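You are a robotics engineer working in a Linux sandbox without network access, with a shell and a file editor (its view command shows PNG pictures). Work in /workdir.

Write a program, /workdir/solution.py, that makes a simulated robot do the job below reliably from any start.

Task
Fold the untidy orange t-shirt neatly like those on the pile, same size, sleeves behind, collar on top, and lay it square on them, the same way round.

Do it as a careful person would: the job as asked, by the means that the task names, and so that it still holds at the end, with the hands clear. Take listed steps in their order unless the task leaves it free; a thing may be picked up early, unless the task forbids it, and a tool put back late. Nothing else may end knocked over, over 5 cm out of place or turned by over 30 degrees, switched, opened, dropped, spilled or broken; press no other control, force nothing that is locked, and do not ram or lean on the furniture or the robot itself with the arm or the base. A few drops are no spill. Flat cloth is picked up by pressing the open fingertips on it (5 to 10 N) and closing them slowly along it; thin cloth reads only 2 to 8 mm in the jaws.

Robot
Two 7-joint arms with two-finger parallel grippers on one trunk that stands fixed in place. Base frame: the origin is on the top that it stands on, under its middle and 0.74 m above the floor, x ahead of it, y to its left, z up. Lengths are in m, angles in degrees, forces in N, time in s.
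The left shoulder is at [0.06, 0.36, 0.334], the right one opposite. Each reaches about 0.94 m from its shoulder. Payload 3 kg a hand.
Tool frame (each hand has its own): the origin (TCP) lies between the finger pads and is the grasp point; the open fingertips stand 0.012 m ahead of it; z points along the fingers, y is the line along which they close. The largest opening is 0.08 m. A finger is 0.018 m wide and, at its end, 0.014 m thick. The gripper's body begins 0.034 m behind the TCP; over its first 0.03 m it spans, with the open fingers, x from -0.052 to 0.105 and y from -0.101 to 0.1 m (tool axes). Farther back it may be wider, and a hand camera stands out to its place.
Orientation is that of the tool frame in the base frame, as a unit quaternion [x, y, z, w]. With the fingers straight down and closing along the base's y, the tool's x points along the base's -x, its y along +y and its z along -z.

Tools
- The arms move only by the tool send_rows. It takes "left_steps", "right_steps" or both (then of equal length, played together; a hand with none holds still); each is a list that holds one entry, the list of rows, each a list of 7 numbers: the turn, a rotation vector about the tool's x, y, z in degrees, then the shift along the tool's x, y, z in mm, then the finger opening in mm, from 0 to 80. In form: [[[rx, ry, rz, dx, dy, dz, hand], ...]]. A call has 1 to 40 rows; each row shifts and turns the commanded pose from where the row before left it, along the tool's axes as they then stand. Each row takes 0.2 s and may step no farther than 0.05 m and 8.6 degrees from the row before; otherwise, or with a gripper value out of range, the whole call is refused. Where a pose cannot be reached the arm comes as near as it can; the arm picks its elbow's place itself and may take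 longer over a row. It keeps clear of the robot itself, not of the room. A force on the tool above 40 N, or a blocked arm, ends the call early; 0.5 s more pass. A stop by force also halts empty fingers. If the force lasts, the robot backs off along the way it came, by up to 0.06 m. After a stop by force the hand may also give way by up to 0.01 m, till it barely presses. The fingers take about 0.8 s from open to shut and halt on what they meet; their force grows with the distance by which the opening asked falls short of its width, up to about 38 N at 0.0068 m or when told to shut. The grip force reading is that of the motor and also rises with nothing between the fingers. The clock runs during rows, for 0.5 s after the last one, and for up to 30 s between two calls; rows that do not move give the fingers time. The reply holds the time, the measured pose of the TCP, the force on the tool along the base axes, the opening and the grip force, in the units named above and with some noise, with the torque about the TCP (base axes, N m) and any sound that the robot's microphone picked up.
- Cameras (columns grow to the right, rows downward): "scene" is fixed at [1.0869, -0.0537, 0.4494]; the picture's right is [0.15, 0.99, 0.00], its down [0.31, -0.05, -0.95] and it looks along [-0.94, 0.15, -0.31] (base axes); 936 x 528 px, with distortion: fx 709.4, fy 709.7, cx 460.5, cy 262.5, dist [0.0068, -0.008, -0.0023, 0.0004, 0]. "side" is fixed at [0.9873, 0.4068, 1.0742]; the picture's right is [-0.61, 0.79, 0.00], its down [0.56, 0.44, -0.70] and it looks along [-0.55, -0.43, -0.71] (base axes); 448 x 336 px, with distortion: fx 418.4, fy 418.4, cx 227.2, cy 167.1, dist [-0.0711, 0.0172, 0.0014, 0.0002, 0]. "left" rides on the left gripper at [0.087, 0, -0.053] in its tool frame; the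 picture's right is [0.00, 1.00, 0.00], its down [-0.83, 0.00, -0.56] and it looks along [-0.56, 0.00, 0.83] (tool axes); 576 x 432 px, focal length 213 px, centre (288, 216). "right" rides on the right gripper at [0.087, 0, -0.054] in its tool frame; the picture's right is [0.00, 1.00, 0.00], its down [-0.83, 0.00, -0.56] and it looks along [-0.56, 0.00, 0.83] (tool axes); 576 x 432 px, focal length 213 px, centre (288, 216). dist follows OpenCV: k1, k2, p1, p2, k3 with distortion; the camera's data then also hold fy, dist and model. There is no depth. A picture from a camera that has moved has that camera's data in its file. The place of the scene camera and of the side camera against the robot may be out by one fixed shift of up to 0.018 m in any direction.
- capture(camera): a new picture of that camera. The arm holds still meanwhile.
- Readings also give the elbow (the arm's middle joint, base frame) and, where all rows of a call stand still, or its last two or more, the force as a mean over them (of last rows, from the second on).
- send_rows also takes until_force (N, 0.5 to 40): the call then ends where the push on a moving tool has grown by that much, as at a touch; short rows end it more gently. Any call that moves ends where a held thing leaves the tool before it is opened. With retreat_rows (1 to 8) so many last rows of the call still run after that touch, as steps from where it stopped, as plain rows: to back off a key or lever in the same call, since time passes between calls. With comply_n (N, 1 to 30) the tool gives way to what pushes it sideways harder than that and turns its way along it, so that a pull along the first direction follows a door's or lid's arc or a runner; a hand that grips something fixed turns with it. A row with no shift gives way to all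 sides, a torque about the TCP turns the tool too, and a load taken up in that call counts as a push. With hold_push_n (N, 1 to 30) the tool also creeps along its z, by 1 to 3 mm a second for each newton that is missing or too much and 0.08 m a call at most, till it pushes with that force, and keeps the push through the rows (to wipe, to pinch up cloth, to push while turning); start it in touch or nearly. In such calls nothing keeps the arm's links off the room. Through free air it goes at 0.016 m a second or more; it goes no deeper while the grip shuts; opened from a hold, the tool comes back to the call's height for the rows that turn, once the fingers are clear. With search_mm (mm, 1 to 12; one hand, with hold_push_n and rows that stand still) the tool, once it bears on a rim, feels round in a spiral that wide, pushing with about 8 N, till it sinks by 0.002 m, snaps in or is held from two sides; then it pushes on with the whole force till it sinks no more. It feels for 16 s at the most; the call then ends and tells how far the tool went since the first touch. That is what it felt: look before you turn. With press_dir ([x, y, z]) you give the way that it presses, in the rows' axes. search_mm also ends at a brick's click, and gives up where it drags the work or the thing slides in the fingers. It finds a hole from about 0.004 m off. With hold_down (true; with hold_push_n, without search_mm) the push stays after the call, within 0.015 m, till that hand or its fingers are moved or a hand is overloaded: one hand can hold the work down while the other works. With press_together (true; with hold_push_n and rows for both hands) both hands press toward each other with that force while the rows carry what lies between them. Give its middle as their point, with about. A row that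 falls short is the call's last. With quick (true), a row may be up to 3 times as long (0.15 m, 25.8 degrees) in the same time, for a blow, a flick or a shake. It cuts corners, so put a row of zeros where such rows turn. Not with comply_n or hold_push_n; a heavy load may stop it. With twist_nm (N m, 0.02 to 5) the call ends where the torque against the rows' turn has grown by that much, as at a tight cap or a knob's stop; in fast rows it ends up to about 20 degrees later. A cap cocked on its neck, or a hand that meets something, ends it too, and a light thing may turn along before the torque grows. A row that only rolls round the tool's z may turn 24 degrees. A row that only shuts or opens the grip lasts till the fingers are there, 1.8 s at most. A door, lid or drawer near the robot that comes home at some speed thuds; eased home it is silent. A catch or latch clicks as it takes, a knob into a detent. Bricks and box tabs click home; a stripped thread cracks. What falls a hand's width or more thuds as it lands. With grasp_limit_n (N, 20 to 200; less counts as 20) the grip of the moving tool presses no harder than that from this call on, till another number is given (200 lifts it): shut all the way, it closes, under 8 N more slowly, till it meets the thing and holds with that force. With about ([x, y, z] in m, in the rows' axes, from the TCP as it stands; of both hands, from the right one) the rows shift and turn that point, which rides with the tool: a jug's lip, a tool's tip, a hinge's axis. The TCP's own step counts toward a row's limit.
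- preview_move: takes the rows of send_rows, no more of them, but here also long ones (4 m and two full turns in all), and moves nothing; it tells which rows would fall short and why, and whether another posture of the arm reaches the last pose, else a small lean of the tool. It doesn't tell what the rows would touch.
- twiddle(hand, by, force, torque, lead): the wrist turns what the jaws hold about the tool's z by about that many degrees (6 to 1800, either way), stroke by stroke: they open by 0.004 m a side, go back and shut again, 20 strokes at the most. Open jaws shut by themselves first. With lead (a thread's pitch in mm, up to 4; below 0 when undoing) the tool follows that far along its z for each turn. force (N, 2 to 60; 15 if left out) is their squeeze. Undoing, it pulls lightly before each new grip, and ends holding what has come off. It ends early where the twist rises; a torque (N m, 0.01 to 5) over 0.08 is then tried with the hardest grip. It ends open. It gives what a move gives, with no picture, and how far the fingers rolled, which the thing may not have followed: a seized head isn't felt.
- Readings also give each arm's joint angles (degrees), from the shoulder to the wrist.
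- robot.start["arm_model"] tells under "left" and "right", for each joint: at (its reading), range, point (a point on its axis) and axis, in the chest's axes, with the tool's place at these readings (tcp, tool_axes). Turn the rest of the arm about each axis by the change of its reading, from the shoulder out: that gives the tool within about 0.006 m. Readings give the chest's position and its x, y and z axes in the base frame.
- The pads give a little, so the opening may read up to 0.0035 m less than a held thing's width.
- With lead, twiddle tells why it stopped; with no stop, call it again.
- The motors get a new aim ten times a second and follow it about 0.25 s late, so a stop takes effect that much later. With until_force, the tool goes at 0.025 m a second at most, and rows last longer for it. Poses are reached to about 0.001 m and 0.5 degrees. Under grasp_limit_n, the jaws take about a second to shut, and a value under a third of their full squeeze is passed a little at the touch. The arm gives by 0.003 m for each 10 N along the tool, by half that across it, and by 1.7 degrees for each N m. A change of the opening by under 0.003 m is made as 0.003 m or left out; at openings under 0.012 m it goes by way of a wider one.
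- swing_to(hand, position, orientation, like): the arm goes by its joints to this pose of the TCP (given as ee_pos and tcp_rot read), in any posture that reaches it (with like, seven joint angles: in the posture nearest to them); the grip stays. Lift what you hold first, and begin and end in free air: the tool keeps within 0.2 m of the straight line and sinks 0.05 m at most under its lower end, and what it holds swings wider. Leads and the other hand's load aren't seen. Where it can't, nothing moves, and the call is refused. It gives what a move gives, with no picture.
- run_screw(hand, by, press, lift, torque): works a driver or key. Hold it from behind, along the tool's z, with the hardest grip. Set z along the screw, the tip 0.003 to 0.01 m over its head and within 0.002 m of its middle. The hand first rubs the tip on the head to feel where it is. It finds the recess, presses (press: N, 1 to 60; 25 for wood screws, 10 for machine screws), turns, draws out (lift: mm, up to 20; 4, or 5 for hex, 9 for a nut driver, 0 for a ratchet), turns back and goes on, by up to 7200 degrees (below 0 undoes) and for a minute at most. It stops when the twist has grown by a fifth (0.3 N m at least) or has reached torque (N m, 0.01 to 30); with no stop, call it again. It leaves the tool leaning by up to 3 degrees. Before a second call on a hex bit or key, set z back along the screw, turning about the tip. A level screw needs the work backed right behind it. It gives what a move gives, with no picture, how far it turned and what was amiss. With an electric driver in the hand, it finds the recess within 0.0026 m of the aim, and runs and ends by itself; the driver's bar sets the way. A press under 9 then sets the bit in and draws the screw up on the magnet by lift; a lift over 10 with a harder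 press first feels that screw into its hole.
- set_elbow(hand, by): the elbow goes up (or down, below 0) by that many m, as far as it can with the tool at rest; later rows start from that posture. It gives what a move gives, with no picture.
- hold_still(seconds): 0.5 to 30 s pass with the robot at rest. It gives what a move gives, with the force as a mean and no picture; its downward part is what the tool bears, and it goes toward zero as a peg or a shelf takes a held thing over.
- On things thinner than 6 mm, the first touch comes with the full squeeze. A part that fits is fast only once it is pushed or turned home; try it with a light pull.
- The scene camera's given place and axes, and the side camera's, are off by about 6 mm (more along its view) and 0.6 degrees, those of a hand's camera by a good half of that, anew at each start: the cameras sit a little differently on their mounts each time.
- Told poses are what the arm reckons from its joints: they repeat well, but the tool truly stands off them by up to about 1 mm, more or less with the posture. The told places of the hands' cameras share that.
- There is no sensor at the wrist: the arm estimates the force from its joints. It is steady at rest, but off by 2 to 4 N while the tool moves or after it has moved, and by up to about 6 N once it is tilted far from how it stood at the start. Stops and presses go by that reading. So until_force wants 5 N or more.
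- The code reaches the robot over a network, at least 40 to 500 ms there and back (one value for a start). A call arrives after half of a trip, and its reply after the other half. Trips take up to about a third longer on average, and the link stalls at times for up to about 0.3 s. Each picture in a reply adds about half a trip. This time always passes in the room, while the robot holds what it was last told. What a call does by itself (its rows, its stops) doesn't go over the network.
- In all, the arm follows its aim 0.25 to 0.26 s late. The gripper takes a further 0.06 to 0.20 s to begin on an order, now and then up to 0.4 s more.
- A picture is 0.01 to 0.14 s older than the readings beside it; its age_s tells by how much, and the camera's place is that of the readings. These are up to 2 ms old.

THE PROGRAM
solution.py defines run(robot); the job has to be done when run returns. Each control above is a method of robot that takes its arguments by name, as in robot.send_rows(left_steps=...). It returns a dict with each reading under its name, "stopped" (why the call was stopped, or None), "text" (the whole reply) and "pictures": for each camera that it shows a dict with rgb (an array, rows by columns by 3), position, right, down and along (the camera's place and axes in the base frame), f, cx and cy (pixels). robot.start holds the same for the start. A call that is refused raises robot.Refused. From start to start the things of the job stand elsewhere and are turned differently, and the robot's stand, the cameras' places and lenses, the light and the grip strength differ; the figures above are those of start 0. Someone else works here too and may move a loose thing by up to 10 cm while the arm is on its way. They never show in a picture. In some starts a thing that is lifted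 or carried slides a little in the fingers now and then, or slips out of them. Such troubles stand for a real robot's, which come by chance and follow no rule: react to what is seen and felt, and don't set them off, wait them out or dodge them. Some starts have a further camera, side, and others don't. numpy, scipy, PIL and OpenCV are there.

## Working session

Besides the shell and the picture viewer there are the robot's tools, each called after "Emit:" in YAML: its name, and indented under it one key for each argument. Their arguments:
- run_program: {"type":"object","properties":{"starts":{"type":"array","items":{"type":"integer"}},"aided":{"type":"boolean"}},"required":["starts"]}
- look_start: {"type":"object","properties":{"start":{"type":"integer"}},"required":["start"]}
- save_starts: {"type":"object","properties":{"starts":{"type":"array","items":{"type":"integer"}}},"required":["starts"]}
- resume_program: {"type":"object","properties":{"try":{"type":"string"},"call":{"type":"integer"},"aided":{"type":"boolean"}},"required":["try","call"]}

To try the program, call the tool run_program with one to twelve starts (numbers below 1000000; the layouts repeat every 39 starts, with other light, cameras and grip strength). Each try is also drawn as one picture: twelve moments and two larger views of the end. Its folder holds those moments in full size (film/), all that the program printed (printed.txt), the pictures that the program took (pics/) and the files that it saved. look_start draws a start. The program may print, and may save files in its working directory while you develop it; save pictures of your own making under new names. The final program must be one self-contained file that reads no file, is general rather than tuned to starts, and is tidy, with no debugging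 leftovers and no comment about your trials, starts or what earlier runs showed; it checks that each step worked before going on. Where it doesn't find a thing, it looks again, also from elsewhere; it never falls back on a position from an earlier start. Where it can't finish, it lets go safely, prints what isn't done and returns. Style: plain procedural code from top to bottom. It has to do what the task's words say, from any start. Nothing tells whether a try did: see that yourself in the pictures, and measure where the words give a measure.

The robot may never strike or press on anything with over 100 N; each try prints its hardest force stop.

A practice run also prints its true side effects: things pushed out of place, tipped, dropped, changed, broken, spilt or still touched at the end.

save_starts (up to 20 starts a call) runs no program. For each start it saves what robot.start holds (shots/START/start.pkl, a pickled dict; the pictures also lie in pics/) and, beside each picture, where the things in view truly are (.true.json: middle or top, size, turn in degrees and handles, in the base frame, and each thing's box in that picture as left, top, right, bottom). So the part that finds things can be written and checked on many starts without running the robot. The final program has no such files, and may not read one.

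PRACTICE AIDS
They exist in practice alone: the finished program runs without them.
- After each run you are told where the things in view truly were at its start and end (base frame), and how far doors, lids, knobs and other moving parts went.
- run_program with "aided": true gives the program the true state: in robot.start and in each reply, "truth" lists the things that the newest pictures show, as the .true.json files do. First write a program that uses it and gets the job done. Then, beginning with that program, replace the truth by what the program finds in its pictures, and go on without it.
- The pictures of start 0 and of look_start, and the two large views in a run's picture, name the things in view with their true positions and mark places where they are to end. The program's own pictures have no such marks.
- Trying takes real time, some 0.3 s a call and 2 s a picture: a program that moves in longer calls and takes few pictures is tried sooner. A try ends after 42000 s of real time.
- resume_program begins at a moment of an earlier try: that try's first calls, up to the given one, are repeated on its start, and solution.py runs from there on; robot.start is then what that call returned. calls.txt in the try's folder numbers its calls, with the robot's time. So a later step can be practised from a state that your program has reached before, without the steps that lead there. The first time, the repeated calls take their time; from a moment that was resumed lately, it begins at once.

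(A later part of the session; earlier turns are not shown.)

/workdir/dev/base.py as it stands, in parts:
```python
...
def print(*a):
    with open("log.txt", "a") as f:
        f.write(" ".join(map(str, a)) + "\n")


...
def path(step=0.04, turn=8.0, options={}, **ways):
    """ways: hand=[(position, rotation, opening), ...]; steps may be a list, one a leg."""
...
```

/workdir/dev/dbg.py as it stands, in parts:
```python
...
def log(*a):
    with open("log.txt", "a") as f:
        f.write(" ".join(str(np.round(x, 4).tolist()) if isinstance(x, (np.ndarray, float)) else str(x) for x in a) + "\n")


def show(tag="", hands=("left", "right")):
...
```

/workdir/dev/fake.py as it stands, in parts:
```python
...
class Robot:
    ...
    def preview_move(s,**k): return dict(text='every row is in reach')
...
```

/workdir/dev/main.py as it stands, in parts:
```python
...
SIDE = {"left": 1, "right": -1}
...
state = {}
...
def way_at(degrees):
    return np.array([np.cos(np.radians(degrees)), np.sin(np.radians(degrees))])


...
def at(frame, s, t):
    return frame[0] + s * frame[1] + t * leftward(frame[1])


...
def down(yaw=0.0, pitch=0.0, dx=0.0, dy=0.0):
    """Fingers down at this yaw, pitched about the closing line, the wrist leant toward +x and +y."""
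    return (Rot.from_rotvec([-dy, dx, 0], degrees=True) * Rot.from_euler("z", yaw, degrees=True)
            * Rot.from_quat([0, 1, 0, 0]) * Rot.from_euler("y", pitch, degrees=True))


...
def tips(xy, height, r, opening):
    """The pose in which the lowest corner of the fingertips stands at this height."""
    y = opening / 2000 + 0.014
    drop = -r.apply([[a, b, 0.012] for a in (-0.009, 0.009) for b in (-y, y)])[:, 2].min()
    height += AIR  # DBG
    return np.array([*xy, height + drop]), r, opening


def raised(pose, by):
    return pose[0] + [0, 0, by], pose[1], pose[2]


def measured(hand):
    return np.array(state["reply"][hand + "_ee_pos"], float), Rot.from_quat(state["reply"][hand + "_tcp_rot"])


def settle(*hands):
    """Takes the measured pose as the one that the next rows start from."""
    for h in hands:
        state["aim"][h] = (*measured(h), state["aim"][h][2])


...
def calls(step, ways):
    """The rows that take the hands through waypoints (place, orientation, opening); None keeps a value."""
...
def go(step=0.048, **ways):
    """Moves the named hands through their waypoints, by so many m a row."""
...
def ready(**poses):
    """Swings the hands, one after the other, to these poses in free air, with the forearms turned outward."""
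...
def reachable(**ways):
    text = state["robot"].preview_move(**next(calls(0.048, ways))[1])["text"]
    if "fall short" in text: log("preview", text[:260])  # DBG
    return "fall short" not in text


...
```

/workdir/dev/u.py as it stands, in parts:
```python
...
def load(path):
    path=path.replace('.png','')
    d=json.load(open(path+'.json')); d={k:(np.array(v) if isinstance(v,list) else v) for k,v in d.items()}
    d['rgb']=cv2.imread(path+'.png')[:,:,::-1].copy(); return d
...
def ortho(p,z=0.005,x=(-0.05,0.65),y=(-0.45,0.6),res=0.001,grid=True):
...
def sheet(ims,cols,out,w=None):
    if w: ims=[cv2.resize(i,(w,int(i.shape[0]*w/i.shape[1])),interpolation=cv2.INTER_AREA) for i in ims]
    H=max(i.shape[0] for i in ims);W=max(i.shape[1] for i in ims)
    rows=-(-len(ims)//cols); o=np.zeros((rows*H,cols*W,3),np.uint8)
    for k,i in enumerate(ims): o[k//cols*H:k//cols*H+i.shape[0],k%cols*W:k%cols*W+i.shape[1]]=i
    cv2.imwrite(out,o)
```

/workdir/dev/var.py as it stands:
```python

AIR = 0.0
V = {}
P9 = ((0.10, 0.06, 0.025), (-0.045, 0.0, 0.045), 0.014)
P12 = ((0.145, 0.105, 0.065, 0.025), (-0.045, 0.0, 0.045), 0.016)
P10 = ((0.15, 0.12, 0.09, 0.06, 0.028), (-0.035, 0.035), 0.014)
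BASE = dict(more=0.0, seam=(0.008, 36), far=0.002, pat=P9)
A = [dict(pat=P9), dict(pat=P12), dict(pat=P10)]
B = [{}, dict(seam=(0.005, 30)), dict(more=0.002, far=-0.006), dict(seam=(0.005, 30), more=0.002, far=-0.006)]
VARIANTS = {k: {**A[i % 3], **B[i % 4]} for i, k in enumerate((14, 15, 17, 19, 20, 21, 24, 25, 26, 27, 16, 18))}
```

View /workdir/runs/036_start101/film.png

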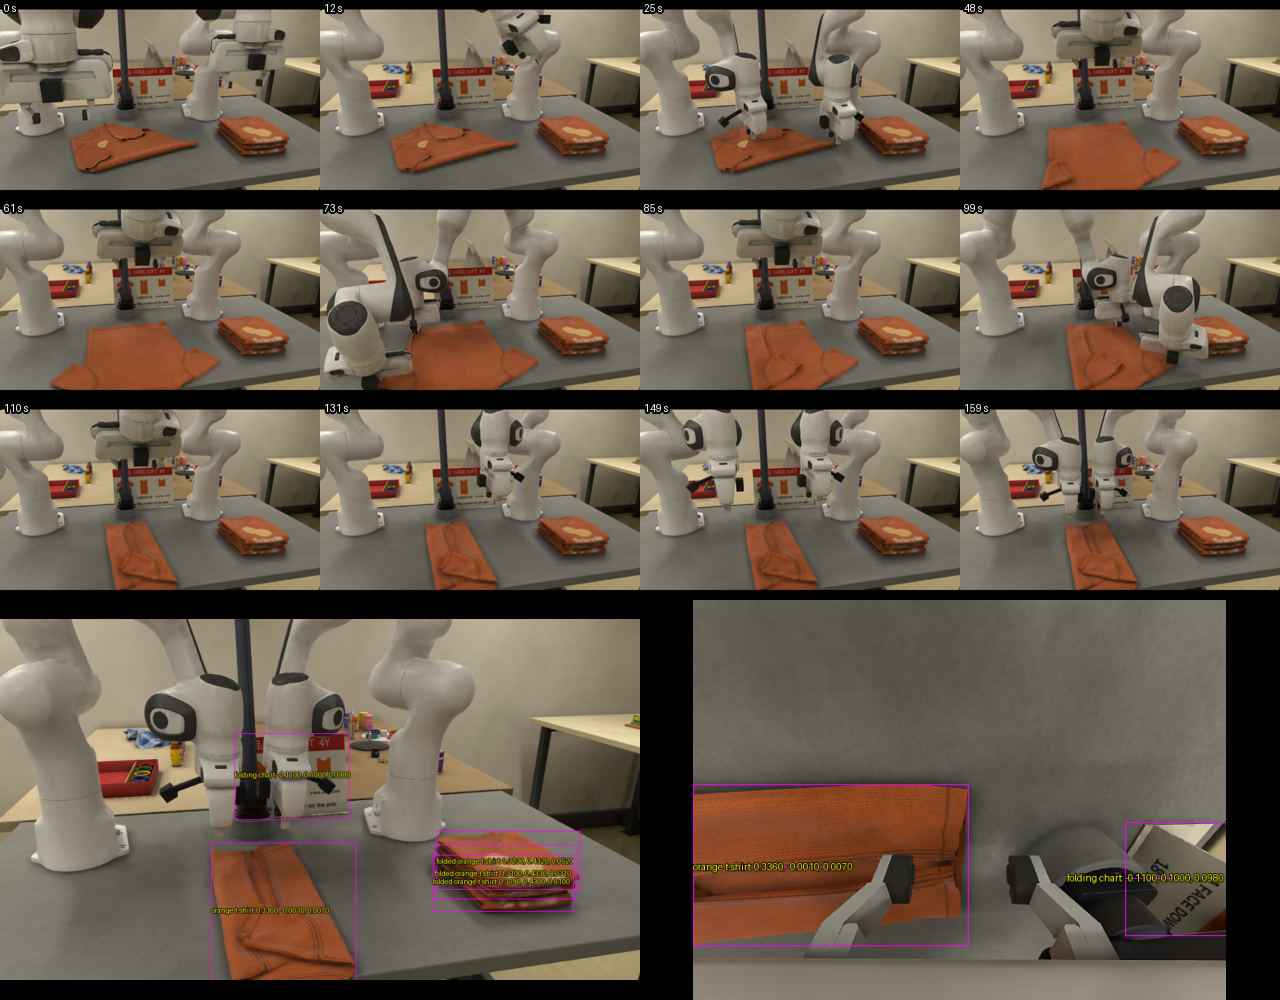

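```bash
cd /workdir; mkdir -p keep/036; for s in 100 101 102 103 104 105 106 107 108 109 110 111; do mkdir -p keep/036/$s; cp runs/036_start$s/film.png runs/036_start$s/calls.txt keep/036/$s/; cp runs/036_start$s/pics/*left.* keep/036/$s/; done
cat dev/u.py | head -70; cat dev/dbg2.py; ls runs/036_start100/pics | tail -8
```

```text
import json,cv2,numpy as np,glob,os,sys
def load(path):
    path=path.replace('.png','')
    d=json.load(open(path+'.json')); d={k:(np.array(v) if isinstance(v,list) else v) for k,v in d.items()}
    d['rgb']=cv2.imread(path+'.png')[:,:,::-1].copy(); return d
def project(p,P):
    d=P-p['position']; z=d@p['along']; z=np.where(z>1e-3,z,np.nan); x=d@p['right']/z; y=d@p['down']/z
    if 'dist' in p:
        k1,k2,p1,p2,k3=p['dist']; r=x*x+y*y; g=1+k1*r+k2*r*r
        x,y=x*g+2*p1*x*y+p2*(r+2*x*x),y*g+p1*(r+2*y*y)+2*p2*x*y
    return np.nan_to_num(np.stack([p['cx']+p['f']*x,p['cy']+p.get('fy',p['f'])*y],-1),nan=-99)
def ortho(p,z=0.005,x=(-0.05,0.65),y=(-0.45,0.6),res=0.001,grid=True):
    X,Y=np.meshgrid(np.arange(*x,res),np.arange(*y,res),indexing='ij')
    uv=project(p,np.stack([X,Y,X*0+z],-1)).astype(np.float32)-0.5
    im=cv2.remap(p['rgb'],uv[...,0],uv[...,1],cv2.INTER_CUBIC)[:,:,::-1].copy()
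    if grid:
        for a in np.arange(np.ceil(x[0]*10),x[1]*10)/10:
            cv2.putText(im,'%.1f'%a,(0,int((a-x[0])/res)+4),0,0.4,(0,255,255),1)
            for b in np.arange(np.ceil(y[0]*10),y[1]*10)/10:
                cv2.drawMarker(im,(int(round((b-y[0])/res)),int(round((a-x[0])/res))),(255,255,0),cv2.MARKER_CROSS,6,1)
                cv2.putText(im,'%.1f'%b,(int((b-y[0])/res)-10,12),0,0.4,(0,255,255),1)
    return im
def sheet(ims,cols,out,w=None):
    if w: ims=[cv2.resize(i,(w,int(i.shape[0]*w/i.shape[1])),interpolation=cv2.INTER_AREA) for i in ims]
    H=max(i.shape[0] for i in ims);W=max(i.shape[1] for i in ims)
    rows=-(-len(ims)//cols); o=np.zeros((rows*H,cols*W,3),np.uint8)
    for k,i in enumerate(ims): o[k//cols*H:k//cols*H+i.shape[0],k%cols*W:k%cols*W+i.shape[1]]=i
    cv2.imwrite(out,o)


def choose(robot):
    k = start_id(robot)
    V.update(BASE); V.update(VARIANTS.get(k, {}))
    log(k, V)


def profile(c, frame):
    s, t = local(frame, c)
    return [[int(1000 * f(t[np.abs(s - x) < 0.006])) for f in (np.min, np.max)] for x in np.arange(0.02, s.max() - 0.01, 0.05)]


def check_hem(g1, g2):
    if state.get("truth"):
        c = np.array(truth()["own_corners"])[:, :2]
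        u = unit(c[1] - c[0]); n = np.array([u[1], -u[0]])
        log("hem error u,n", np.round(1000 * np.array([[(g - w) @ u, (g - w) @ n] for g, w in ((g1, c[0] + 0.0135 * u + 0.017 * n), (g2, c[1] - 0.014 * u + 0.005 * n))]), 1))


def air_outline(outline):
    tag = state["tag"]; x0 = (0.145 if state["edge"] > 0.5 else 0.137) - 0.033; f = state["strip"] / 2 if "strip" in state else 0.09
    half = [[0, 0.16], [0.26, 0.158], [0.243, 0.193], [0.33, 0.25], [0.40, 0.13], [0.44, 0.055], [0.425, 0]]
    cut = [[0, f], [0.42, f], [0.44, 0.055], [0.425, 0]]
    short = [[0.215, f], [0.42, f], [0.44, 0.055], [0.425, 0]]
    if tag == "untidy": return outline, True
    l, r = {"flat": (half, half), "foldedright": (half, cut), "foldedleft": (cut, cut), "packet": (short, short)}[tag]
    fr = np.array([x0 + 0.033, 0]), unit([0.44 - x0 - 0.033, state["lane"]])
    poly = np.array([at(fr, s - 0.033, t) for s, t in l + [[s, -t] for s, t in r[::-1]] + l[:1]])
    return np.vstack([np.linspace(a, b, int(np.linalg.norm(b - a) / 0.001) + 1, endpoint=False) for a, b in zip(poly, poly[1:])]), False


def finale(picture):
    pile = state["pile"]
    for z in (pile["top"] + 0.02,):
        found = pile_in(picture, z)
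        if found:
            s, t = local(pile["frame"], found[0])
            log("final", z, "s", s.min(), s.max() - pile["length"], "t", t.min() + pile["width"] / 2, t.max() - pile["width"] / 2, "mark", np.array(local(pile["frame"], found[1])))
    if not AIR:
        snap("scene", "done")
        x, y = pile["middle"]
        for tag, p, r in (("inner", [x, y - 0.27, 0.20], down(-90, 34, 0, -55)),):
            try:
                go(left=[([p[0], p[1], 0.32], r, 80), (p - r.apply(CAMERA), r, 80)]); snap("left", tag); go(left=[([p[0], p[1], 0.32], r, 80)])
            except Trouble: pass

097_left.json
097_left.png
103_left.json
103_left.png
123_left.json
123_left.png
126_left.json
126_left.png
```

```bash
cd /workdir; cat > dev/ends.py <<'E'
import sys,glob,cv2,numpy as np
sys.path.insert(0,'dev'); from u import *
run=sys.argv[1]; ims=[]
for d in sorted(glob.glob(f'runs/{run}_start*')):
    fs=sorted(glob.glob(d+'/pics/*_left.png'))
    if not fs: continue
    p=load(fs[-1]); c=p['position']
    x,y=c[0]-0.03,c[1]
    im=ortho(p,0.078,(x-0.16,x+0.16),(y-0.16,y+0.16),0.001,False)
    cv2.putText(im,d.split('start')[1],(5,18),0,0.6,(0,255,255),2); ims.append(im)
sheet(ims,4,'v/a.png')
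ims=[]
for d in sorted(glob.glob(f'runs/{run}_start*')):
    f=cv2.imread(d+'/film.png'); im=f[600:1000,:640].copy()
    cv2.putText(im,d.split('start')[1],(5,18),0,0.6,(0,255,255),2); ims.append(im)
sheet(ims,3,'v/b.png')
E
python3 dev/ends.py 036
```

```text
(no output)
```

View /workdir/v/a.png

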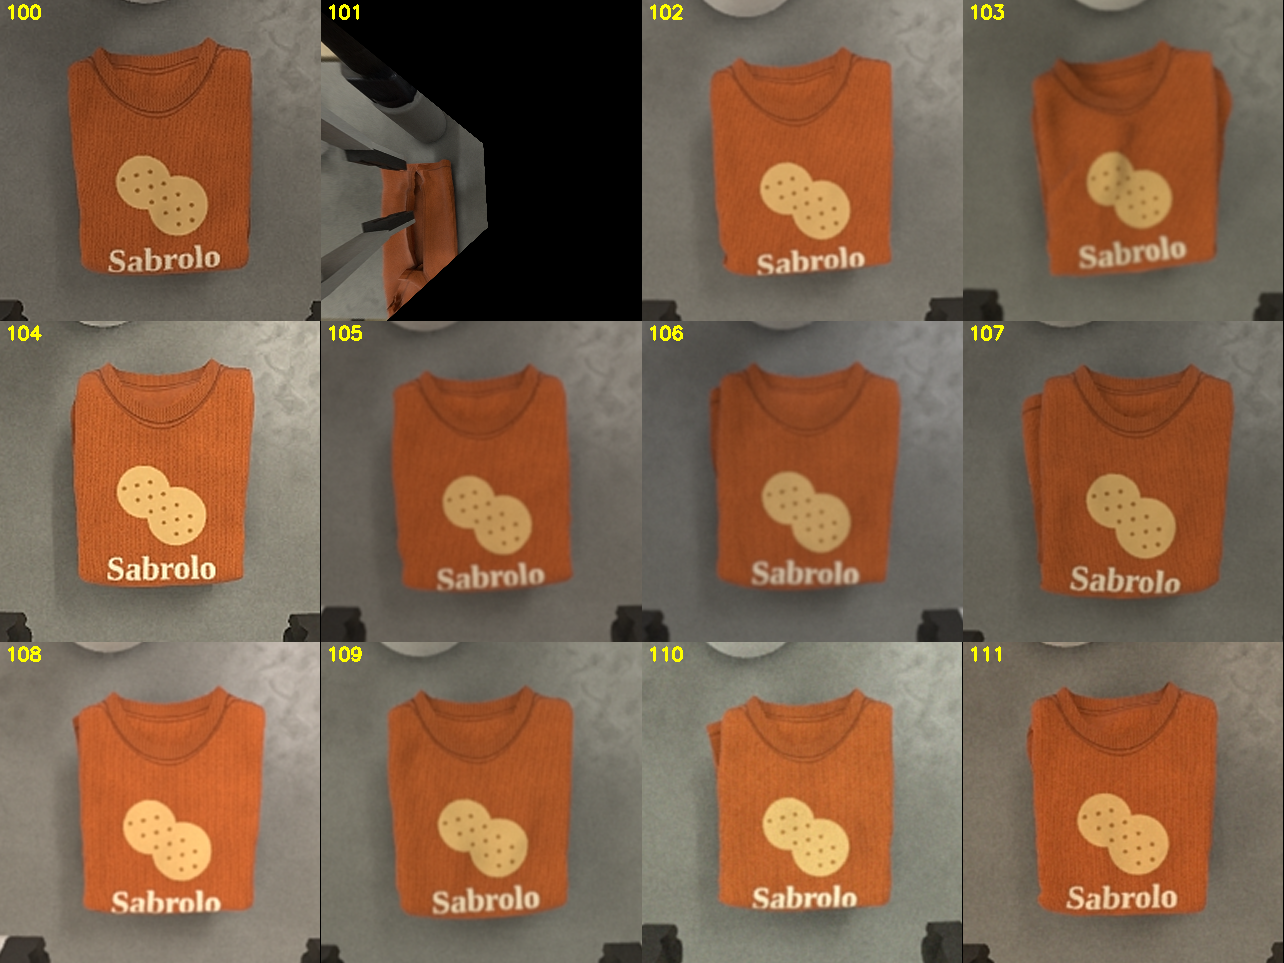

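View /workdir/v/b.png

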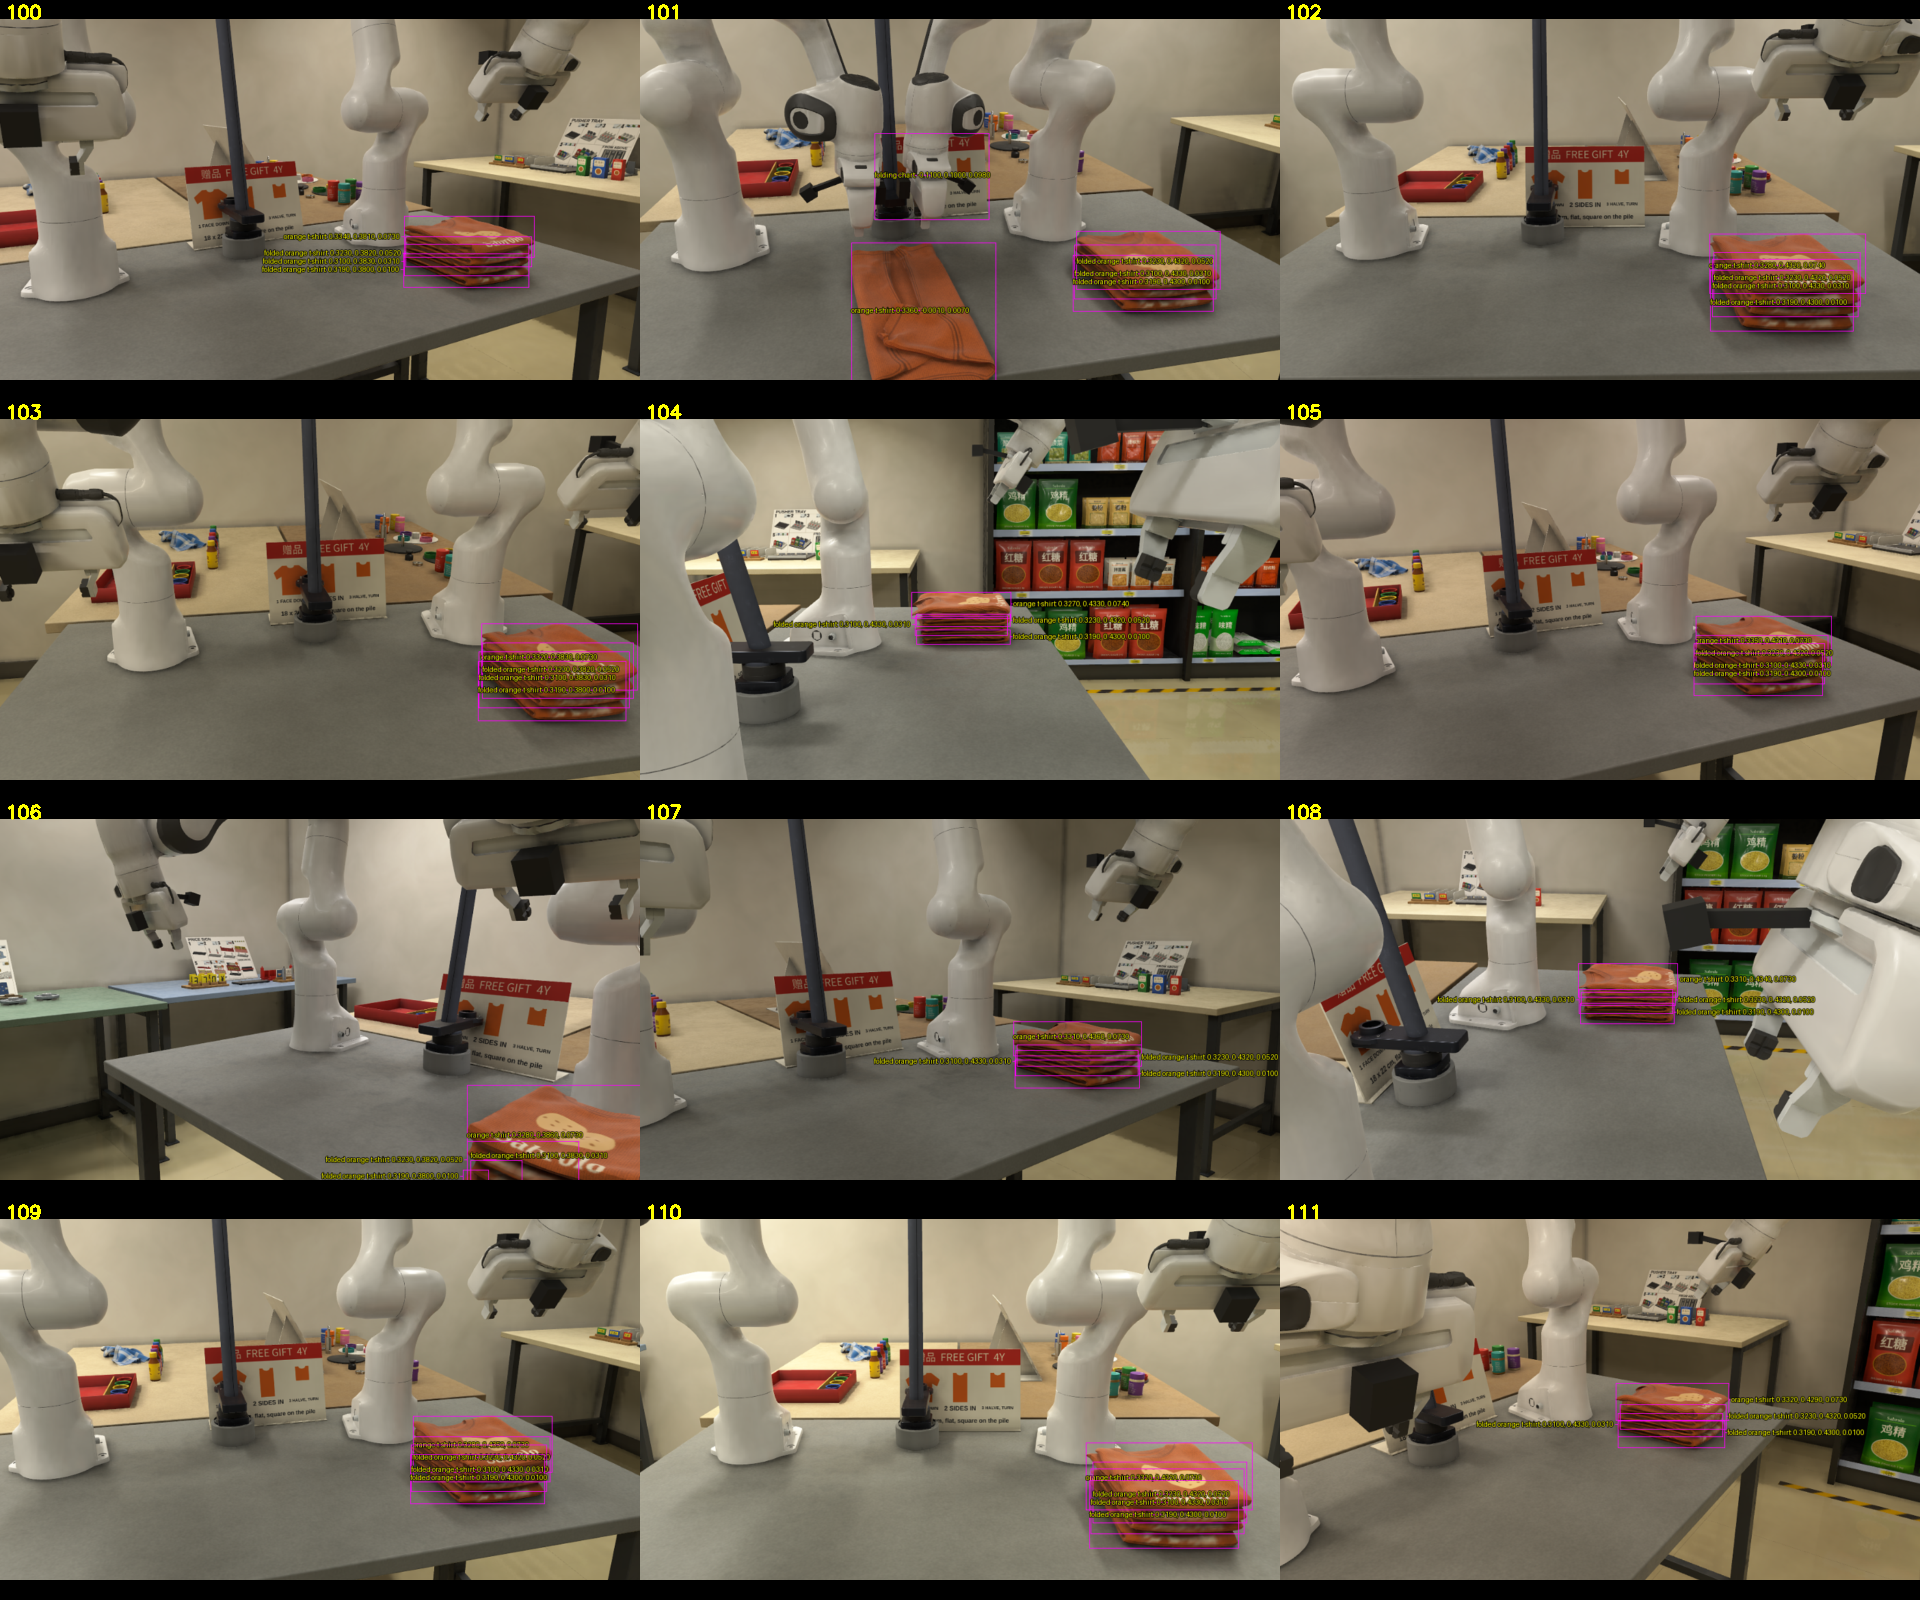

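```bash
cd /workdir; cat dev/fake.py | head -60; for s in 104 109 111; do echo == $s; sed -n 58,85p keep/036/$s/calls.txt | tr '\n' ';'; echo; done; ls keep; ls keep/030* -d | head -3; grep -h -B12 -A6 "blocked" keep/030*16*/log.txt runs/030_start16/log.txt 2>/dev/null | cut -c1-260 | head -60
```

```text
# dry run: checks row limits and python errors only
import pickle,sys,numpy as np,json,os
from scipy.spatial.transform import Rotation as Rot
class Robot:
    class Refused(Exception): pass
    def __init__(s,k):
        s.start=pickle.load(open(f'/workdir/shots/{k}/start.pkl','rb')); s.st=dict(s.start); s.st['pictures']={}; s.st['text']=''; s.st['stopped']=None
        s.truth=json.load(open(f'/workdir/shots/{k}/pics/000_scene.true.json'))['things']; s.t=0
    def send_rows(s,left_steps=None,right_steps=None,**o):
        n=0
        for h,st in (('left',left_steps),('right',right_steps)):
            if st is None: continue
            p=np.array(s.st[h+'_ee_pos']); r=Rot.from_quat(s.st[h+'_tcp_rot']); assert 1<=len(st[0])<=40; assert n in (0,len(st[0])); n=len(st[0])
            for row in st[0]:
                assert np.linalg.norm(row[:3])<=8.6,row; assert np.linalg.norm(row[3:6])<=50,row
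                p=p+r.apply(np.array(row[3:6])/1000); r=r*Rot.from_rotvec(row[:3],degrees=True)
            s.st[h+'_ee_pos']=p.round(4).tolist(); s.st[h+'_tcp_rot']=r.as_quat().tolist(); s.st[h+'_width']=max(row[6]/1000,0.003)
        s.t+=0.2*n+0.7; s.st['clock']=s.t
        return dict(s.st)
    def preview_move(s,**k): return dict(text='every row is in reach')
    def capture(s,camera):
        r=dict(s.st); r['pictures']=s.start['pictures']; r['truth']=s.truth
        return r
os.makedirs('/tmp/fk',exist_ok=True); os.chdir('/tmp/fk'); open('log.txt','w').close()
g={}; exec(open('/workdir/solution.py').read(),g)
r=Robot(int(sys.argv[1])); g['run'](r); print('ok',r.t); print(''.join(open('log.txt').readlines()[-8:]))
== 104
58 107.4 s send_rows;59 110.0 s send_rows;60 110.2 s preview_move;61 114.1 s send_rows;62 114.4 s capture;63 117.5 s swing_to;64 119.6 s swing_to;65 119.8 s preview_move;66 120.1 s preview_move;67 121.7 s send_rows;68 122.0 s capture;69 124.3 s send_rows;70 126.9 s send_rows;71 127.2 s preview_move;72 130.3 s send_rows;73 130.6 s capture;74 133.7 s swing_to;75 135.8 s swing_to;76 136.1 s preview_move;77 137.8 s send_rows;78 138.1 s capture;79 139.6 s send_rows;80 141.4 s send_rows;81 143.8 s send_rows;82 145.8 s send_rows;83 150.6 s send_rows;84 153.0 s send_rows;85 153.2 s preview_move;
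== 109
58 109.2 s send_rows;59 112.5 s send_rows;60 112.8 s preview_move;61 117.2 s send_rows;62 117.5 s capture;63 120.5 s swing_to;64 122.7 s swing_to;65 123.0 s preview_move;66 123.2 s preview_move;67 123.4 s preview_move;68 125.0 s send_rows;69 125.2 s capture;70 127.3 s send_rows;71 129.9 s send_rows;72 132.6 s send_rows;73 132.9 s preview_move;74 136.0 s send_rows;75 136.2 s capture;76 139.2 s swing_to;77 141.5 s swing_to;78 141.8 s preview_move;79 142.0 s preview_move;80 143.6 s send_rows;81 143.8 s capture;82 146.0 s send_rows;83 148.2 s send_rows;84 155.2 s send_rows;85 156.8 s send_rows;
== 111
58 106.9 s send_rows;59 109.5 s send_rows;60 109.7 s preview_move;61 113.6 s send_rows;62 113.8 s capture;63 116.8 s swing_to;64 118.9 s swing_to;65 119.2 s preview_move;66 119.4 s preview_move;67 119.7 s preview_move;68 121.4 s send_rows;69 121.6 s capture;70 123.7 s send_rows;71 127.4 s send_rows;72 129.9 s send_rows;73 132.0 s send_rows;74 135.5 s send_rows;75 137.9 s send_rows;76 138.1 s preview_move;77 142.2 s send_rows;78 142.4 s capture;79 142.9 s preview_move;80 145.6 s send_rows;81 145.9 s capture;82 151.4 s swing_to;83 154.0 s swing_to;84 154.2 s preview_move;85 155.7 s send_rows;
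007_start0
007_start1
007_start10
007_start11
007_start12
007_start14
007_start15
007_start17
007_start22
007_start28
007_start34
007_start4
010_start0
010_start1
010_start13
010_start16
010_start2
010_start21
010_start22
010_start27
010_start30
010_start35
010_start38
010_start4
011_start13
011_start18
011_start19
011_start21
011_start24
011_start28
011_start3
011_start33
011_start5
011_start6
011_start8
011_start9
013_start0
013_start1
013_start13
013_start16
013_start18
013_start2
013_start21
013_start22
013_start27
013_start35
013_start38
013_start4
016_start10
016_start16
016_start18
016_start21
016_start22
016_start23
016_start28
016_start3
016_start30
016_start33
016_start37
016_start9
023_start10
023_start16
023_start18
023_start21
023_start22
023_start23
023_start28
023_start3
023_start30
023_start33
023_start37
023_start9
028_start10
028_start16
028_start18
028_start21
028_start22
028_start23
028_start28
028_start3
028_start30
028_start33
028_start37
028_start9
030_start0
030_start1
030_start11
030_start12
030_start13
030_start16
030_start2
030_start4
030_start5
030_start6
030_start7
030_start8
032_start14
032_start15
032_start16
032_start17
032_start18
032_start19
032_start20
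032_start21
032_start24
032_start25
032_start26
032_start27
036
main_013.py
main_016.py
main_023.py
main_028.py
main_030.py
main_032.py
sol_013.py
sol_016.py
var_023.py
var_028.py
var_030.py
keep/030_start0
keep/030_start1
keep/030_start11
    r [0.1365, 0.1277, 0.0147] e [0.9, 1.5, 1.5] F [-1.0, 1.6, 3.8] w 0.0034 38.9 [68, 30, 10, 135, -20, 16, -86]
# over t=94.8 real=1808 
    l [0.4218, -0.0405, 0.0316] e [0.4, -0.2, -0.4] F [0.1, 1.7, -0.8] w 0.0026 38.5 [26, 40, 19, 109, -1, 56, 83]
    r [0.1406, 0.0305, 0.0321] e [0.6, 0.3, 0.1] F [0.2, 0.0, 0.2] w 0.0034 39.2 [64, 19, 10, 153, -22, 9, -87]
    truth {'centre': [0.328, -0.003, 0.006], 'top_z': 0.032, 'own_corners': [[0.11, -0.048, 0.014], [0.108, 0.001, 0.022], [0.426, -0.033, 0.022], [0.44, 0.037, 0.012]], 'lies_open': 0.5, 'neck': [0.504, 0.016, -0.035]}
strip [0.0989, -0.0176] 3.5 w 0.1822 l 0.4138 out 0.0033 [[-90, 92], [-90, 89], [-91, 90], [-92, 91], [-93, 92], [-91, 91], [-91, 91], [-94, 92]]
# ready t=105.4 real=1882 
    l [0.2898, 0.134, 0.1802] e [0.0, 0.0, 0.0] F [1.6, 0.6, 0.4] w 0.0798 0.1 [44, -24, 1, 169, 1, 34, -42]
# ready t=107.5 real=1888 
    r [0.3067, -0.1455, 0.18] e [0.0, 0.0, 0.0] F [0.4, -1.6, 0.0] w 0.08 0.0 [42, -23, -1, 168, -1, 34, -52]
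preview left hand would fall short: row 6 (row 6: the arm would meet the robot's body; short by 0.012 m and 0.0 degrees; no clear posture reaches the last pose from here; it does with the tool turned by [-1.0, 15.0, 0.0] degrees about the base axes)
overlap 0.8952
# STOP t=111.6 real=1902 stopped in row 1 (left hand): the arm was blocked (arm near the robot's body); the commanded pose is now the measured one
    l [0.0974, 0.0547, 0.0381] e [-0.1, 1.1, 21.8] F [2.4, 1.1, -0.1] w 0.028 0.0 [52, 17, 41, 167, 54, -10, -50]
    r [0.1062, -0.0871, 0.0391] e [-0.0, 1.3, 22.8] F [-0.1, -0.8, -0.6] w 0.0284 0.1 [72, 8, 13, 171, 28, 7, -36]
    text: ["stopped in row 1 (left hand): the arm was blocked (arm near the robot's body); the commanded pose is now the measured one"]
PINCH FAILED
strip [0.0989, -0.0181] 3.5 w 0.1823 l 0.4139 out 0.0031 [[-90, 92], [-91, 89], [-91, 90], [-92, 91], [-93, 92], [-91, 91], [-91, 92], [-93, 92]]
# ready t=120.1 real=1928 
    l [0.2899, 0.1341, 0.1798] e [0.0, 0.0, 0.0] F [0.6, 1.6, -0.7] w 0.0799 0.1 [44, -24, 0, 169, 0, 35, -42]
# ready t=122.1 real=1934 
    r [0.3066, -0.1452, 0.1801] e [0.0, 0.0, 0.0] F [-0.6, -0.7, 0.9] w 0.08 0.1 [43, -23, -2, 168, -2, 34, -52]
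--
    r [0.1365, 0.1277, 0.0147] e [0.9, 1.5, 1.5] F [-1.0, 1.6, 3.8] w 0.0034 38.9 [68, 30, 10, 135, -20, 16, -86]
# over t=94.8 real=1808 
    l [0.4218, -0.0405, 0.0316] e [0.4, -0.2, -0.4] F [0.1, 1.7, -0.8] w 0.0026 38.5 [26, 40, 19, 109, -1, 56, 83]
    r [0.1406, 0.0305, 0.0321] e [0.6, 0.3, 0.1] F [0.2, 0.0, 0.2] w 0.0034 39.2 [64, 19, 10, 153, -22, 9, -87]
    truth {'centre': [0.328, -0.003, 0.006], 'top_z': 0.032, 'own_corners': [[0.11, -0.048, 0.014], [0.108, 0.001, 0.022], [0.426, -0.033, 0.022], [0.44, 0.037, 0.012]], 'lies_open': 0.5, 'neck': [0.504, 0.016, -0.035]}
strip [0.0989, -0.0176] 3.5 w 0.1822 l 0.4138 out 0.0033 [[-90, 92], [-90, 89], [-91, 90], [-92, 91], [-93, 92], [-91, 91], [-91, 91], [-94, 92]]
# ready t=105.4 real=1882 
    l [0.2898, 0.134, 0.1802] e [0.0, 0.0, 0.0] F [1.6, 0.6, 0.4] w 0.0798 0.1 [44, -24, 1, 169, 1, 34, -42]
# ready t=107.5 real=1888 
    r [0.3067, -0.1455, 0.18] e [0.0, 0.0, 0.0] F [0.4, -1.6, 0.0] w 0.08 0.0 [42, -23, -1, 168, -1, 34, -52]
preview left hand would fall short: row 6 (row 6: the arm would meet the robot's body; short by 0.012 m and 0.0 degrees; no clear posture reaches the last pose from here; it does with the tool turned by [-1.0, 15.0, 0.0] degrees about the base axes)
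overlap 0.8952
# STOP t=111.6 real=1902 stopped in row 1 (left hand): the arm was blocked (arm near the robot's body); the commanded pose is now the measured one
    l [0.0974, 0.0547, 0.0381] e [-0.1, 1.1, 21.8] F [2.4, 1.1, -0.1] w 0.028 0.0 [52, 17, 41, 167, 54, -10, -50]
    r [0.1062, -0.0871, 0.0391] e [-0.0, 1.3, 22.8] F [-0.1, -0.8, -0.6] w 0.0284 0.1 [72, 8, 13, 171, 28, 7, -36]
    text: ["stopped in row 1 (left hand): the arm was blocked (arm near the robot's body); the commanded pose is now the measured one"]
PINCH FAILED
strip [0.0989, -0.0181] 3.5 w 0.1823 l 0.4139 out 0.0031 [[-90, 92], [-91, 89], [-91, 90], [-92, 91], [-93, 92], [-91, 91], [-91, 92], [-93, 92]]
# ready t=120.1 real=1928 
    l [0.2899, 0.1341, 0.1798] e [0.0, 0.0, 0.0] F [0.6, 1.6, -0.7] w 0.0799 0.1 [44, -24, 0, 169, 0, 35, -42]
# ready t=122.1 real=1934 
    r [0.3066, -0.1452, 0.1801] e [0.0, 0.0, 0.0] F [-0.6, -0.7, 0.9] w 0.08 0.1 [43, -23, -2, 168, -2, 34, -52]
```

```bash
cd /workdir; cat > dev/replay.py <<'E'
# offline: rerun the vision of an unaided try on its saved pictures
import sys,glob,numpy as np
sys.path.insert(0,'/workdir/dev'); from u import load
def pics(d):
    return [load(f) for f in sorted(glob.glob(d+'/*_left.png'))[1:]]
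def prog(path='/workdir/solution.py'):
    g={}; exec(open(path).read(),g); return g
def surveyed(d,path='/workdir/solution.py'):
    g=prog(path); P=pics(d); it=iter(P)
    g['look']=lambda *a,**k: next(it)
    g['state'].update(mount=np.zeros(6)); g['survey'](); return g,list(it)
if __name__=='__main__':
    for d in sorted(glob.glob(sys.argv[1]+'/*')):
        g,P=surveyed(d); st=g['state']; out=[]
        for p in P:
            if abs(p['position'][2]-0.42)>0.01 or abs(p['position'][1]-st['lane'])>0.02: continue
            g['look']=lambda *a,**k: p
            try:
                o=g['see_shirt'](0.006)[0]; fr,w=g['oblong'](o,[1,0],0.34); s,t=g['local'](fr,o)
                if abs(w-0.18)<0.03 and s.max()>0.33: out.append((fr[0].round(4).tolist(),round(g['heading'](fr[1]),1),round(w,4)))
            except Exception as e: pass
        print(d[-3:],'edge %.3f lane %.3f'%(st['edge'],st['lane']),out[:1],len(out))
E
python3 dev/replay.py keep/036; for d in keep/028_* keep/030_* keep/032_*; do echo $d $(grep -h "^edge" $d/log.txt | cut -c1-30) $(grep -h "^strip" $d/log.txt | head -1| cut -c1-45) $(awk '/^strip/{f=1} /^pile/{f=0} f&&/^preview/' $d/log.txt | wc -l); done
python3 -c "
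import pickle; s=pickle.load(open('shots/0/start.pkl','rb')); m=s['arm_model']['left']
print(m if not isinstance(m,dict) else {k:v for k,v in m.items()})"
```

```text
100 edge 0.528 lane -0.025 [([0.1139, -0.004], np.float64(-3.5), np.float64(0.1687))] 1
101 edge 0.528 lane 0.000 [([0.1074, -0.0157], np.float64(3.5), np.float64(0.1708))] 3
102 edge 0.526 lane 0.000 [([0.112, -0.0205], np.float64(4.8), np.float64(0.172))] 1
103 edge 0.527 lane -0.024 [([0.1135, -0.0015], np.float64(-3.7), np.float64(0.1763))] 1
104 edge 0.528 lane 0.000 [([0.1108, -0.0137], np.float64(2.0), np.float64(0.1673))] 2
105 edge 0.528 lane 0.000 [([0.1141, -0.0162], np.float64(4.5), np.float64(0.1746))] 1
106 edge 0.528 lane -0.023 [([0.1113, -0.0065], np.float64(-2.8), np.float64(0.1734))] 1
107 edge 0.528 lane 0.000 [([0.1165, 0.0006], np.float64(0.5), np.float64(0.175))] 1
108 edge 0.527 lane 0.000 [([0.1087, -0.0034], np.float64(2.3), np.float64(0.174))] 1
109 edge 0.529 lane 0.000 [([0.1146, -0.019], np.float64(4.8), np.float64(0.1717))] 2
110 edge 0.528 lane 0.000 [([0.1111, 0.0014], np.float64(1.5), np.float64(0.1747))] 1
111 edge 0.527 lane 0.000 [([0.1147, -0.0207], np.float64(3.5), np.float64(0.17))] 1
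keep/028_start10 edge 0.529 lane 0.0 strip [0.1208, -0.0048] -1.0 w 0.1736 l 0.436 0
keep/028_start16 edge 0.477 lane 0.0 strip [0.0988, -0.009] 4.25 w 0.1741 l 0.4147 0
keep/028_start18 edge 0.526 lane -0.0734 strip [0.1073, -0.0075] -9.75 w 0.1737 l 0.44 0
keep/028_start21 edge 0.478 lane 0.0 strip [0.0935, -0.003] 0.5 w 0.1764 l 0.4112 0
keep/028_start22 edge 0.528 lane -0.024 strip [0.1101, -0.008] -2.0 w 0.173 l 0.4396 0
keep/028_start23 edge 0.527 lane 0.0 strip [0.1116, -0.0049] 0.5 w 0.1734 l 0.4359 0
keep/028_start28 edge 0.53 lane -0.0243 strip [0.109, -0.0114] 1.0 w 0.1761 l 0.4398 0
keep/028_start3 edge 0.528 lane 0.0 strip [0.1153, -0.0002] 1.5 w 0.1731 l 0.4401 0
keep/028_start30 edge 0.527 lane 0.0 strip [0.1121, -0.0085] 4.0 w 0.1707 l 0.4373 0
keep/028_start33 edge 0.529 lane 0.0 strip [0.1126, -0.0047] -1.25 w 0.1738 l 0.43 0
keep/028_start37 edge 0.528 lane 0.0 strip [0.1156, -0.0121] 1.0 w 0.1682 l 0.4414 0
keep/028_start9 edge 0.529 lane 0.0 strip [0.1119, -0.0042] 2.5 w 0.1755 l 0.4397 0
keep/030_start0 edge 0.528 lane 0.0 strip [0.1188, -0.0027] -1.0 w 0.1785 l 0.435 0
keep/030_start1 edge 0.527 lane 0.0 strip [0.113, -0.0178] 2.5 w 0.1818 l 0.4422 0
keep/030_start11 edge 0.526 lane 0.0 strip [0.1129, -0.0105] 3.75 w 0.1781 l 0.435 0
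keep/030_start12 edge 0.528 lane 0.0 strip [0.115, -0.0145] 2.25 w 0.1749 l 0.4393 0
keep/030_start13 edge 0.527 lane 0.0 strip [0.114, -0.0093] 3.5 w 0.1788 l 0.4393 0
keep/030_start16 edge 0.478 lane 0.0 strip [0.0989, -0.0176] 3.5 w 0.1822 l 0.4138 2
keep/030_start2 edge 0.528 lane 0.0 strip [0.1133, -0.0055] 0.5 w 0.1791 l 0.4372 0
keep/030_start4 edge 0.527 lane 0.0 strip [0.119, -0.0095] 0.0 w 0.179 l 0.434 ou 0
keep/030_start5 edge 0.527 lane -0.0233 strip [0.1225, 0.0029] -3.0 w 0.1793 l 0.4319 0
keep/030_start6 edge 0.528 lane 0.0 strip [0.112, -0.006] 0.0 w 0.178 l 0.434 out 0
keep/030_start7 edge 0.527 lane 0.0 strip [0.1192, -0.0062] 0.75 w 0.1778 l 0.436 0
keep/030_start8 edge 0.527 lane 0.0 strip [0.1152, -0.0128] 1.25 w 0.1807 l 0.44 0
keep/032_start14 edge 0.528 lane 0.0 strip [0.1149, -0.0053] 1.0 w 0.1762 l 0.4361 3
keep/032_start15 edge 0.528 lane 0.0 strip [0.1159, -0.005] 1.25 w 0.1809 l 0.44 o 0
keep/032_start16 edge 0.479 lane 0.0 strip [0.1036, -0.0053] 1.25 w 0.1809 l 0.407 1
keep/032_start17 edge 0.529 lane 0.0 strip [0.112, -0.0147] 5.25 w 0.1765 l 0.441 1
keep/032_start18 edge 0.526 lane -0.0738 strip [0.1084, -0.003] -13.5 w 0.1822 l 0.440 0
keep/032_start19 edge 0.529 lane 0.0 strip [0.1167, -0.0004] 1.25 w 0.1789 l 0.437 0
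keep/032_start20 edge 0.529 lane 0.0 strip [0.1176, -0.0081] 1.5 w 0.1733 l 0.4379 0
keep/032_start21 edge 0.478 lane 0.0 strip [0.1027, -0.0118] 1.75 w 0.1804 l 0.409 0
keep/032_start24 edge 0.527 lane 0.0 strip [0.1166, -0.002] 0.75 w 0.1767 l 0.4362 0
keep/032_start25 edge 0.528 lane -0.0234 strip [0.1189, -0.0] -3.0 w 0.1783 l 0.4345 o 0
keep/032_start26 edge 0.528 lane 0.0 strip [0.1134, -0.0182] 3.0 w 0.1698 l 0.437 2
keep/032_start27 edge 0.529 lane 0.0 strip [0.1197, -0.0099] 1.25 w 0.1745 l 0.437 1
{'at': [4.73, -3.78, 2.51, 122.44, 0.14, 61.4, 7.2], 'range': [[-164.0, 164.0], [-99.0, 99.0], [-164.0, 164.0], [6.0, 174.0], [-164.0, 164.0], [-33.0, 179.0], [-209.0, 119.0]], 'point': [[0.06, 0.36, 0.0], [0.06, 0.36, 0.0], [0.0392, 0.3617, 0.3153], [0.1209, 0.3513, 0.3208], [0.4944, 0.3042, 0.209], [0.4944, 0.3042, 0.209], [0.5817, 0.2933, 0.1019]], 'axis': [[0.0, 0.0, -1.0], [0.0825, 0.9966, 0.0], [0.0658, -0.0054, -0.9978], [0.126, 0.992, 0.0029], [-0.8707, 0.1092, 0.4796], [0.1249, 0.9922, 0.0008], [0.0009, -0.0009, 1.0]], 'slides': [False, False, False, False, False, False, False], 'tcp': [0.5816, 0.2934, 0.0019], 'tool_axes': [[-1.0, -0.0005, 0.0009], [-0.0005, 1.0, 0.0009], [-0.0009, 0.0009, -1.0]]}
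```

```bash
cd /workdir; cp solution.py keep/sol_036.py; cat > dev/x1.py <<'E'

def run(robot):
    state.update(robot=robot, reply=robot.start, mount=np.zeros(6), aim={})
    for h in SIDE:
        state["aim"][h] = (*measured(h), 80)
    import itertools
    def prep(frame, a):
        ready(**{h: ([*at(frame, 0.2, sign * 0.14), 0.18], down(a - sign * 90), 36) for h, sign in SIDE.items()})
    prep((np.array([0.11, 0]), way_at(0)), 0)
    def ok(x, y, pitch, lean, toe):
        p, r, w = tips([x, y], 0.004, down(-90 - toe, pitch, lean), 36)
        way = [(p + [0.06, 0, 0.06], r, w)] + [raised((p, r, w), z) for z in (0.022, 0.005, 0)]
        t = robot.preview_move(**next(calls(0.048, {"left": way}))[1])["text"]
        return "fall short" not in t, t
    for y in (0.04, 0.05, 0.06, 0.07, 0.08, 0.09):
        for pitch, lean, toe in ((0, 0, 0), (-6, 0, 0), (0, 5, 0), (0, 0, 8), (0, 0, -8), (0, -4, 0), (6, 0, 0)):
            lo, hi, why = 0.05, 0.178, ""
            for _ in range(6):
                m = (lo + hi) / 2
                good, t = ok(m, y, pitch, lean, toe)
                if good: hi = m
                else: lo, why = m, t
            log("MAP", y, pitch, lean, toe, "minx %.3f" % hi, why[28:120])
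    for x0, y0, a, w in ((0.1074, -0.0157, 3.5, 0.1708), (0.1108, -0.0137, 2, 0.1673), (0.1146, -0.019, 4.8, 0.1717)):
        frame = np.array([x0, y0]), way_at(a)
        for deeper, pitch, lean in ((0, 0, 0), (0, -6, 3), (0.006, -6, 5)):
            log("TRY", x0, y0, deeper, pitch, lean)
            prep(frame, a)
            grips = {h: tips(at(frame, 0.008 + deeper, sign * (w / 2 - 0.02)), 0.004, down(a - sign * 90, pitch, lean), 36) for h, sign in SIDE.items()}
            side = np.array([*(0.06 * frame[1]), 0])
            ways = {h: [(p + side + [0, 0, 0.06], r, w_)] + [raised((p, r, w_), z) for z in (0.022, 0.005, 0)] for h, (p, r, w_) in grips.items()}
            if not reachable(**ways): continue
            try:
                go(**{h: way[:1] for h, way in ways.items()}); show("a")
                go(step=0.03, **{h: way[1:2] for h, way in ways.items()}); show("b")
                settle(*SIDE)
                go(step=[0.009, 0.0025], **{h: way[2:] for h, way in ways.items()}); show("c")
            except Trouble as t:
                log(state["reply"]["text"])
            try:
                go(step=0.02, **{h: [(p + [0.08, 0.01 * SIDE[h], 0.05], None, None)] for h, (p, r, _) in state["aim"].items()})
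            except Trouble as t:
                log("stuck")
E
cat dev/main.py dev/dbg.py dev/dbg2.py dev/var.py dev/x1.py > solution.py; python3 -m py_compile solution.py
```

```text
(no output)
```

Emit:
run_program:
  starts: [30]
  aided: true

```text
start 30: the program ran to its end; ended at 94 s after 308 calls; force stops 0; side effects: none; picture: runs/037_start30/film.png
truly, at the start (base frame, m): orange t-shirt middle [0.326, 0.023, 0.006], its own corners (two of the hem, then the upper outer ends) [[0.301, -0.034, 0.013], [0.265, 0.286, 0.013], [0.304, 0.004, 0.017], [0.406, 0.005, 0.021]], the middle of its top edge [0.264, -0.154, 0.002], 60% lying open; folded orange t-shirt middle [0.323, 0.432, 0.052], turned 90.0 degrees; folded orange t-shirt middle [0.31, 0.433, 0.031], turned 91.0 degrees; folded orange t-shirt middle [0.319, 0.43, 0.01], turned 89.0 degrees
truly, at the end (base frame, m): orange t-shirt middle [0.326, 0.023, 0.006], its own corners (two of the hem, then the upper outer ends) [[0.301, -0.034, 0.013], [0.265, 0.286, 0.013], [0.304, 0.004, 0.017], [0.406, 0.005, 0.021]], the middle of its top edge [0.264, -0.154, 0.002], 60% lying open; folding chart middle [-0.11, 0.1, 0.098], turned 90.0 degrees; folded orange t-shirt middle [0.323, 0.432, 0.052], turned 90.0 degrees; folded orange t-shirt middle [0.31, 0.433, 0.031], turned 91.0 degrees; folded orange t-shirt middle [0.319, 0.43, 0.01], turned 89.0 degrees
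```

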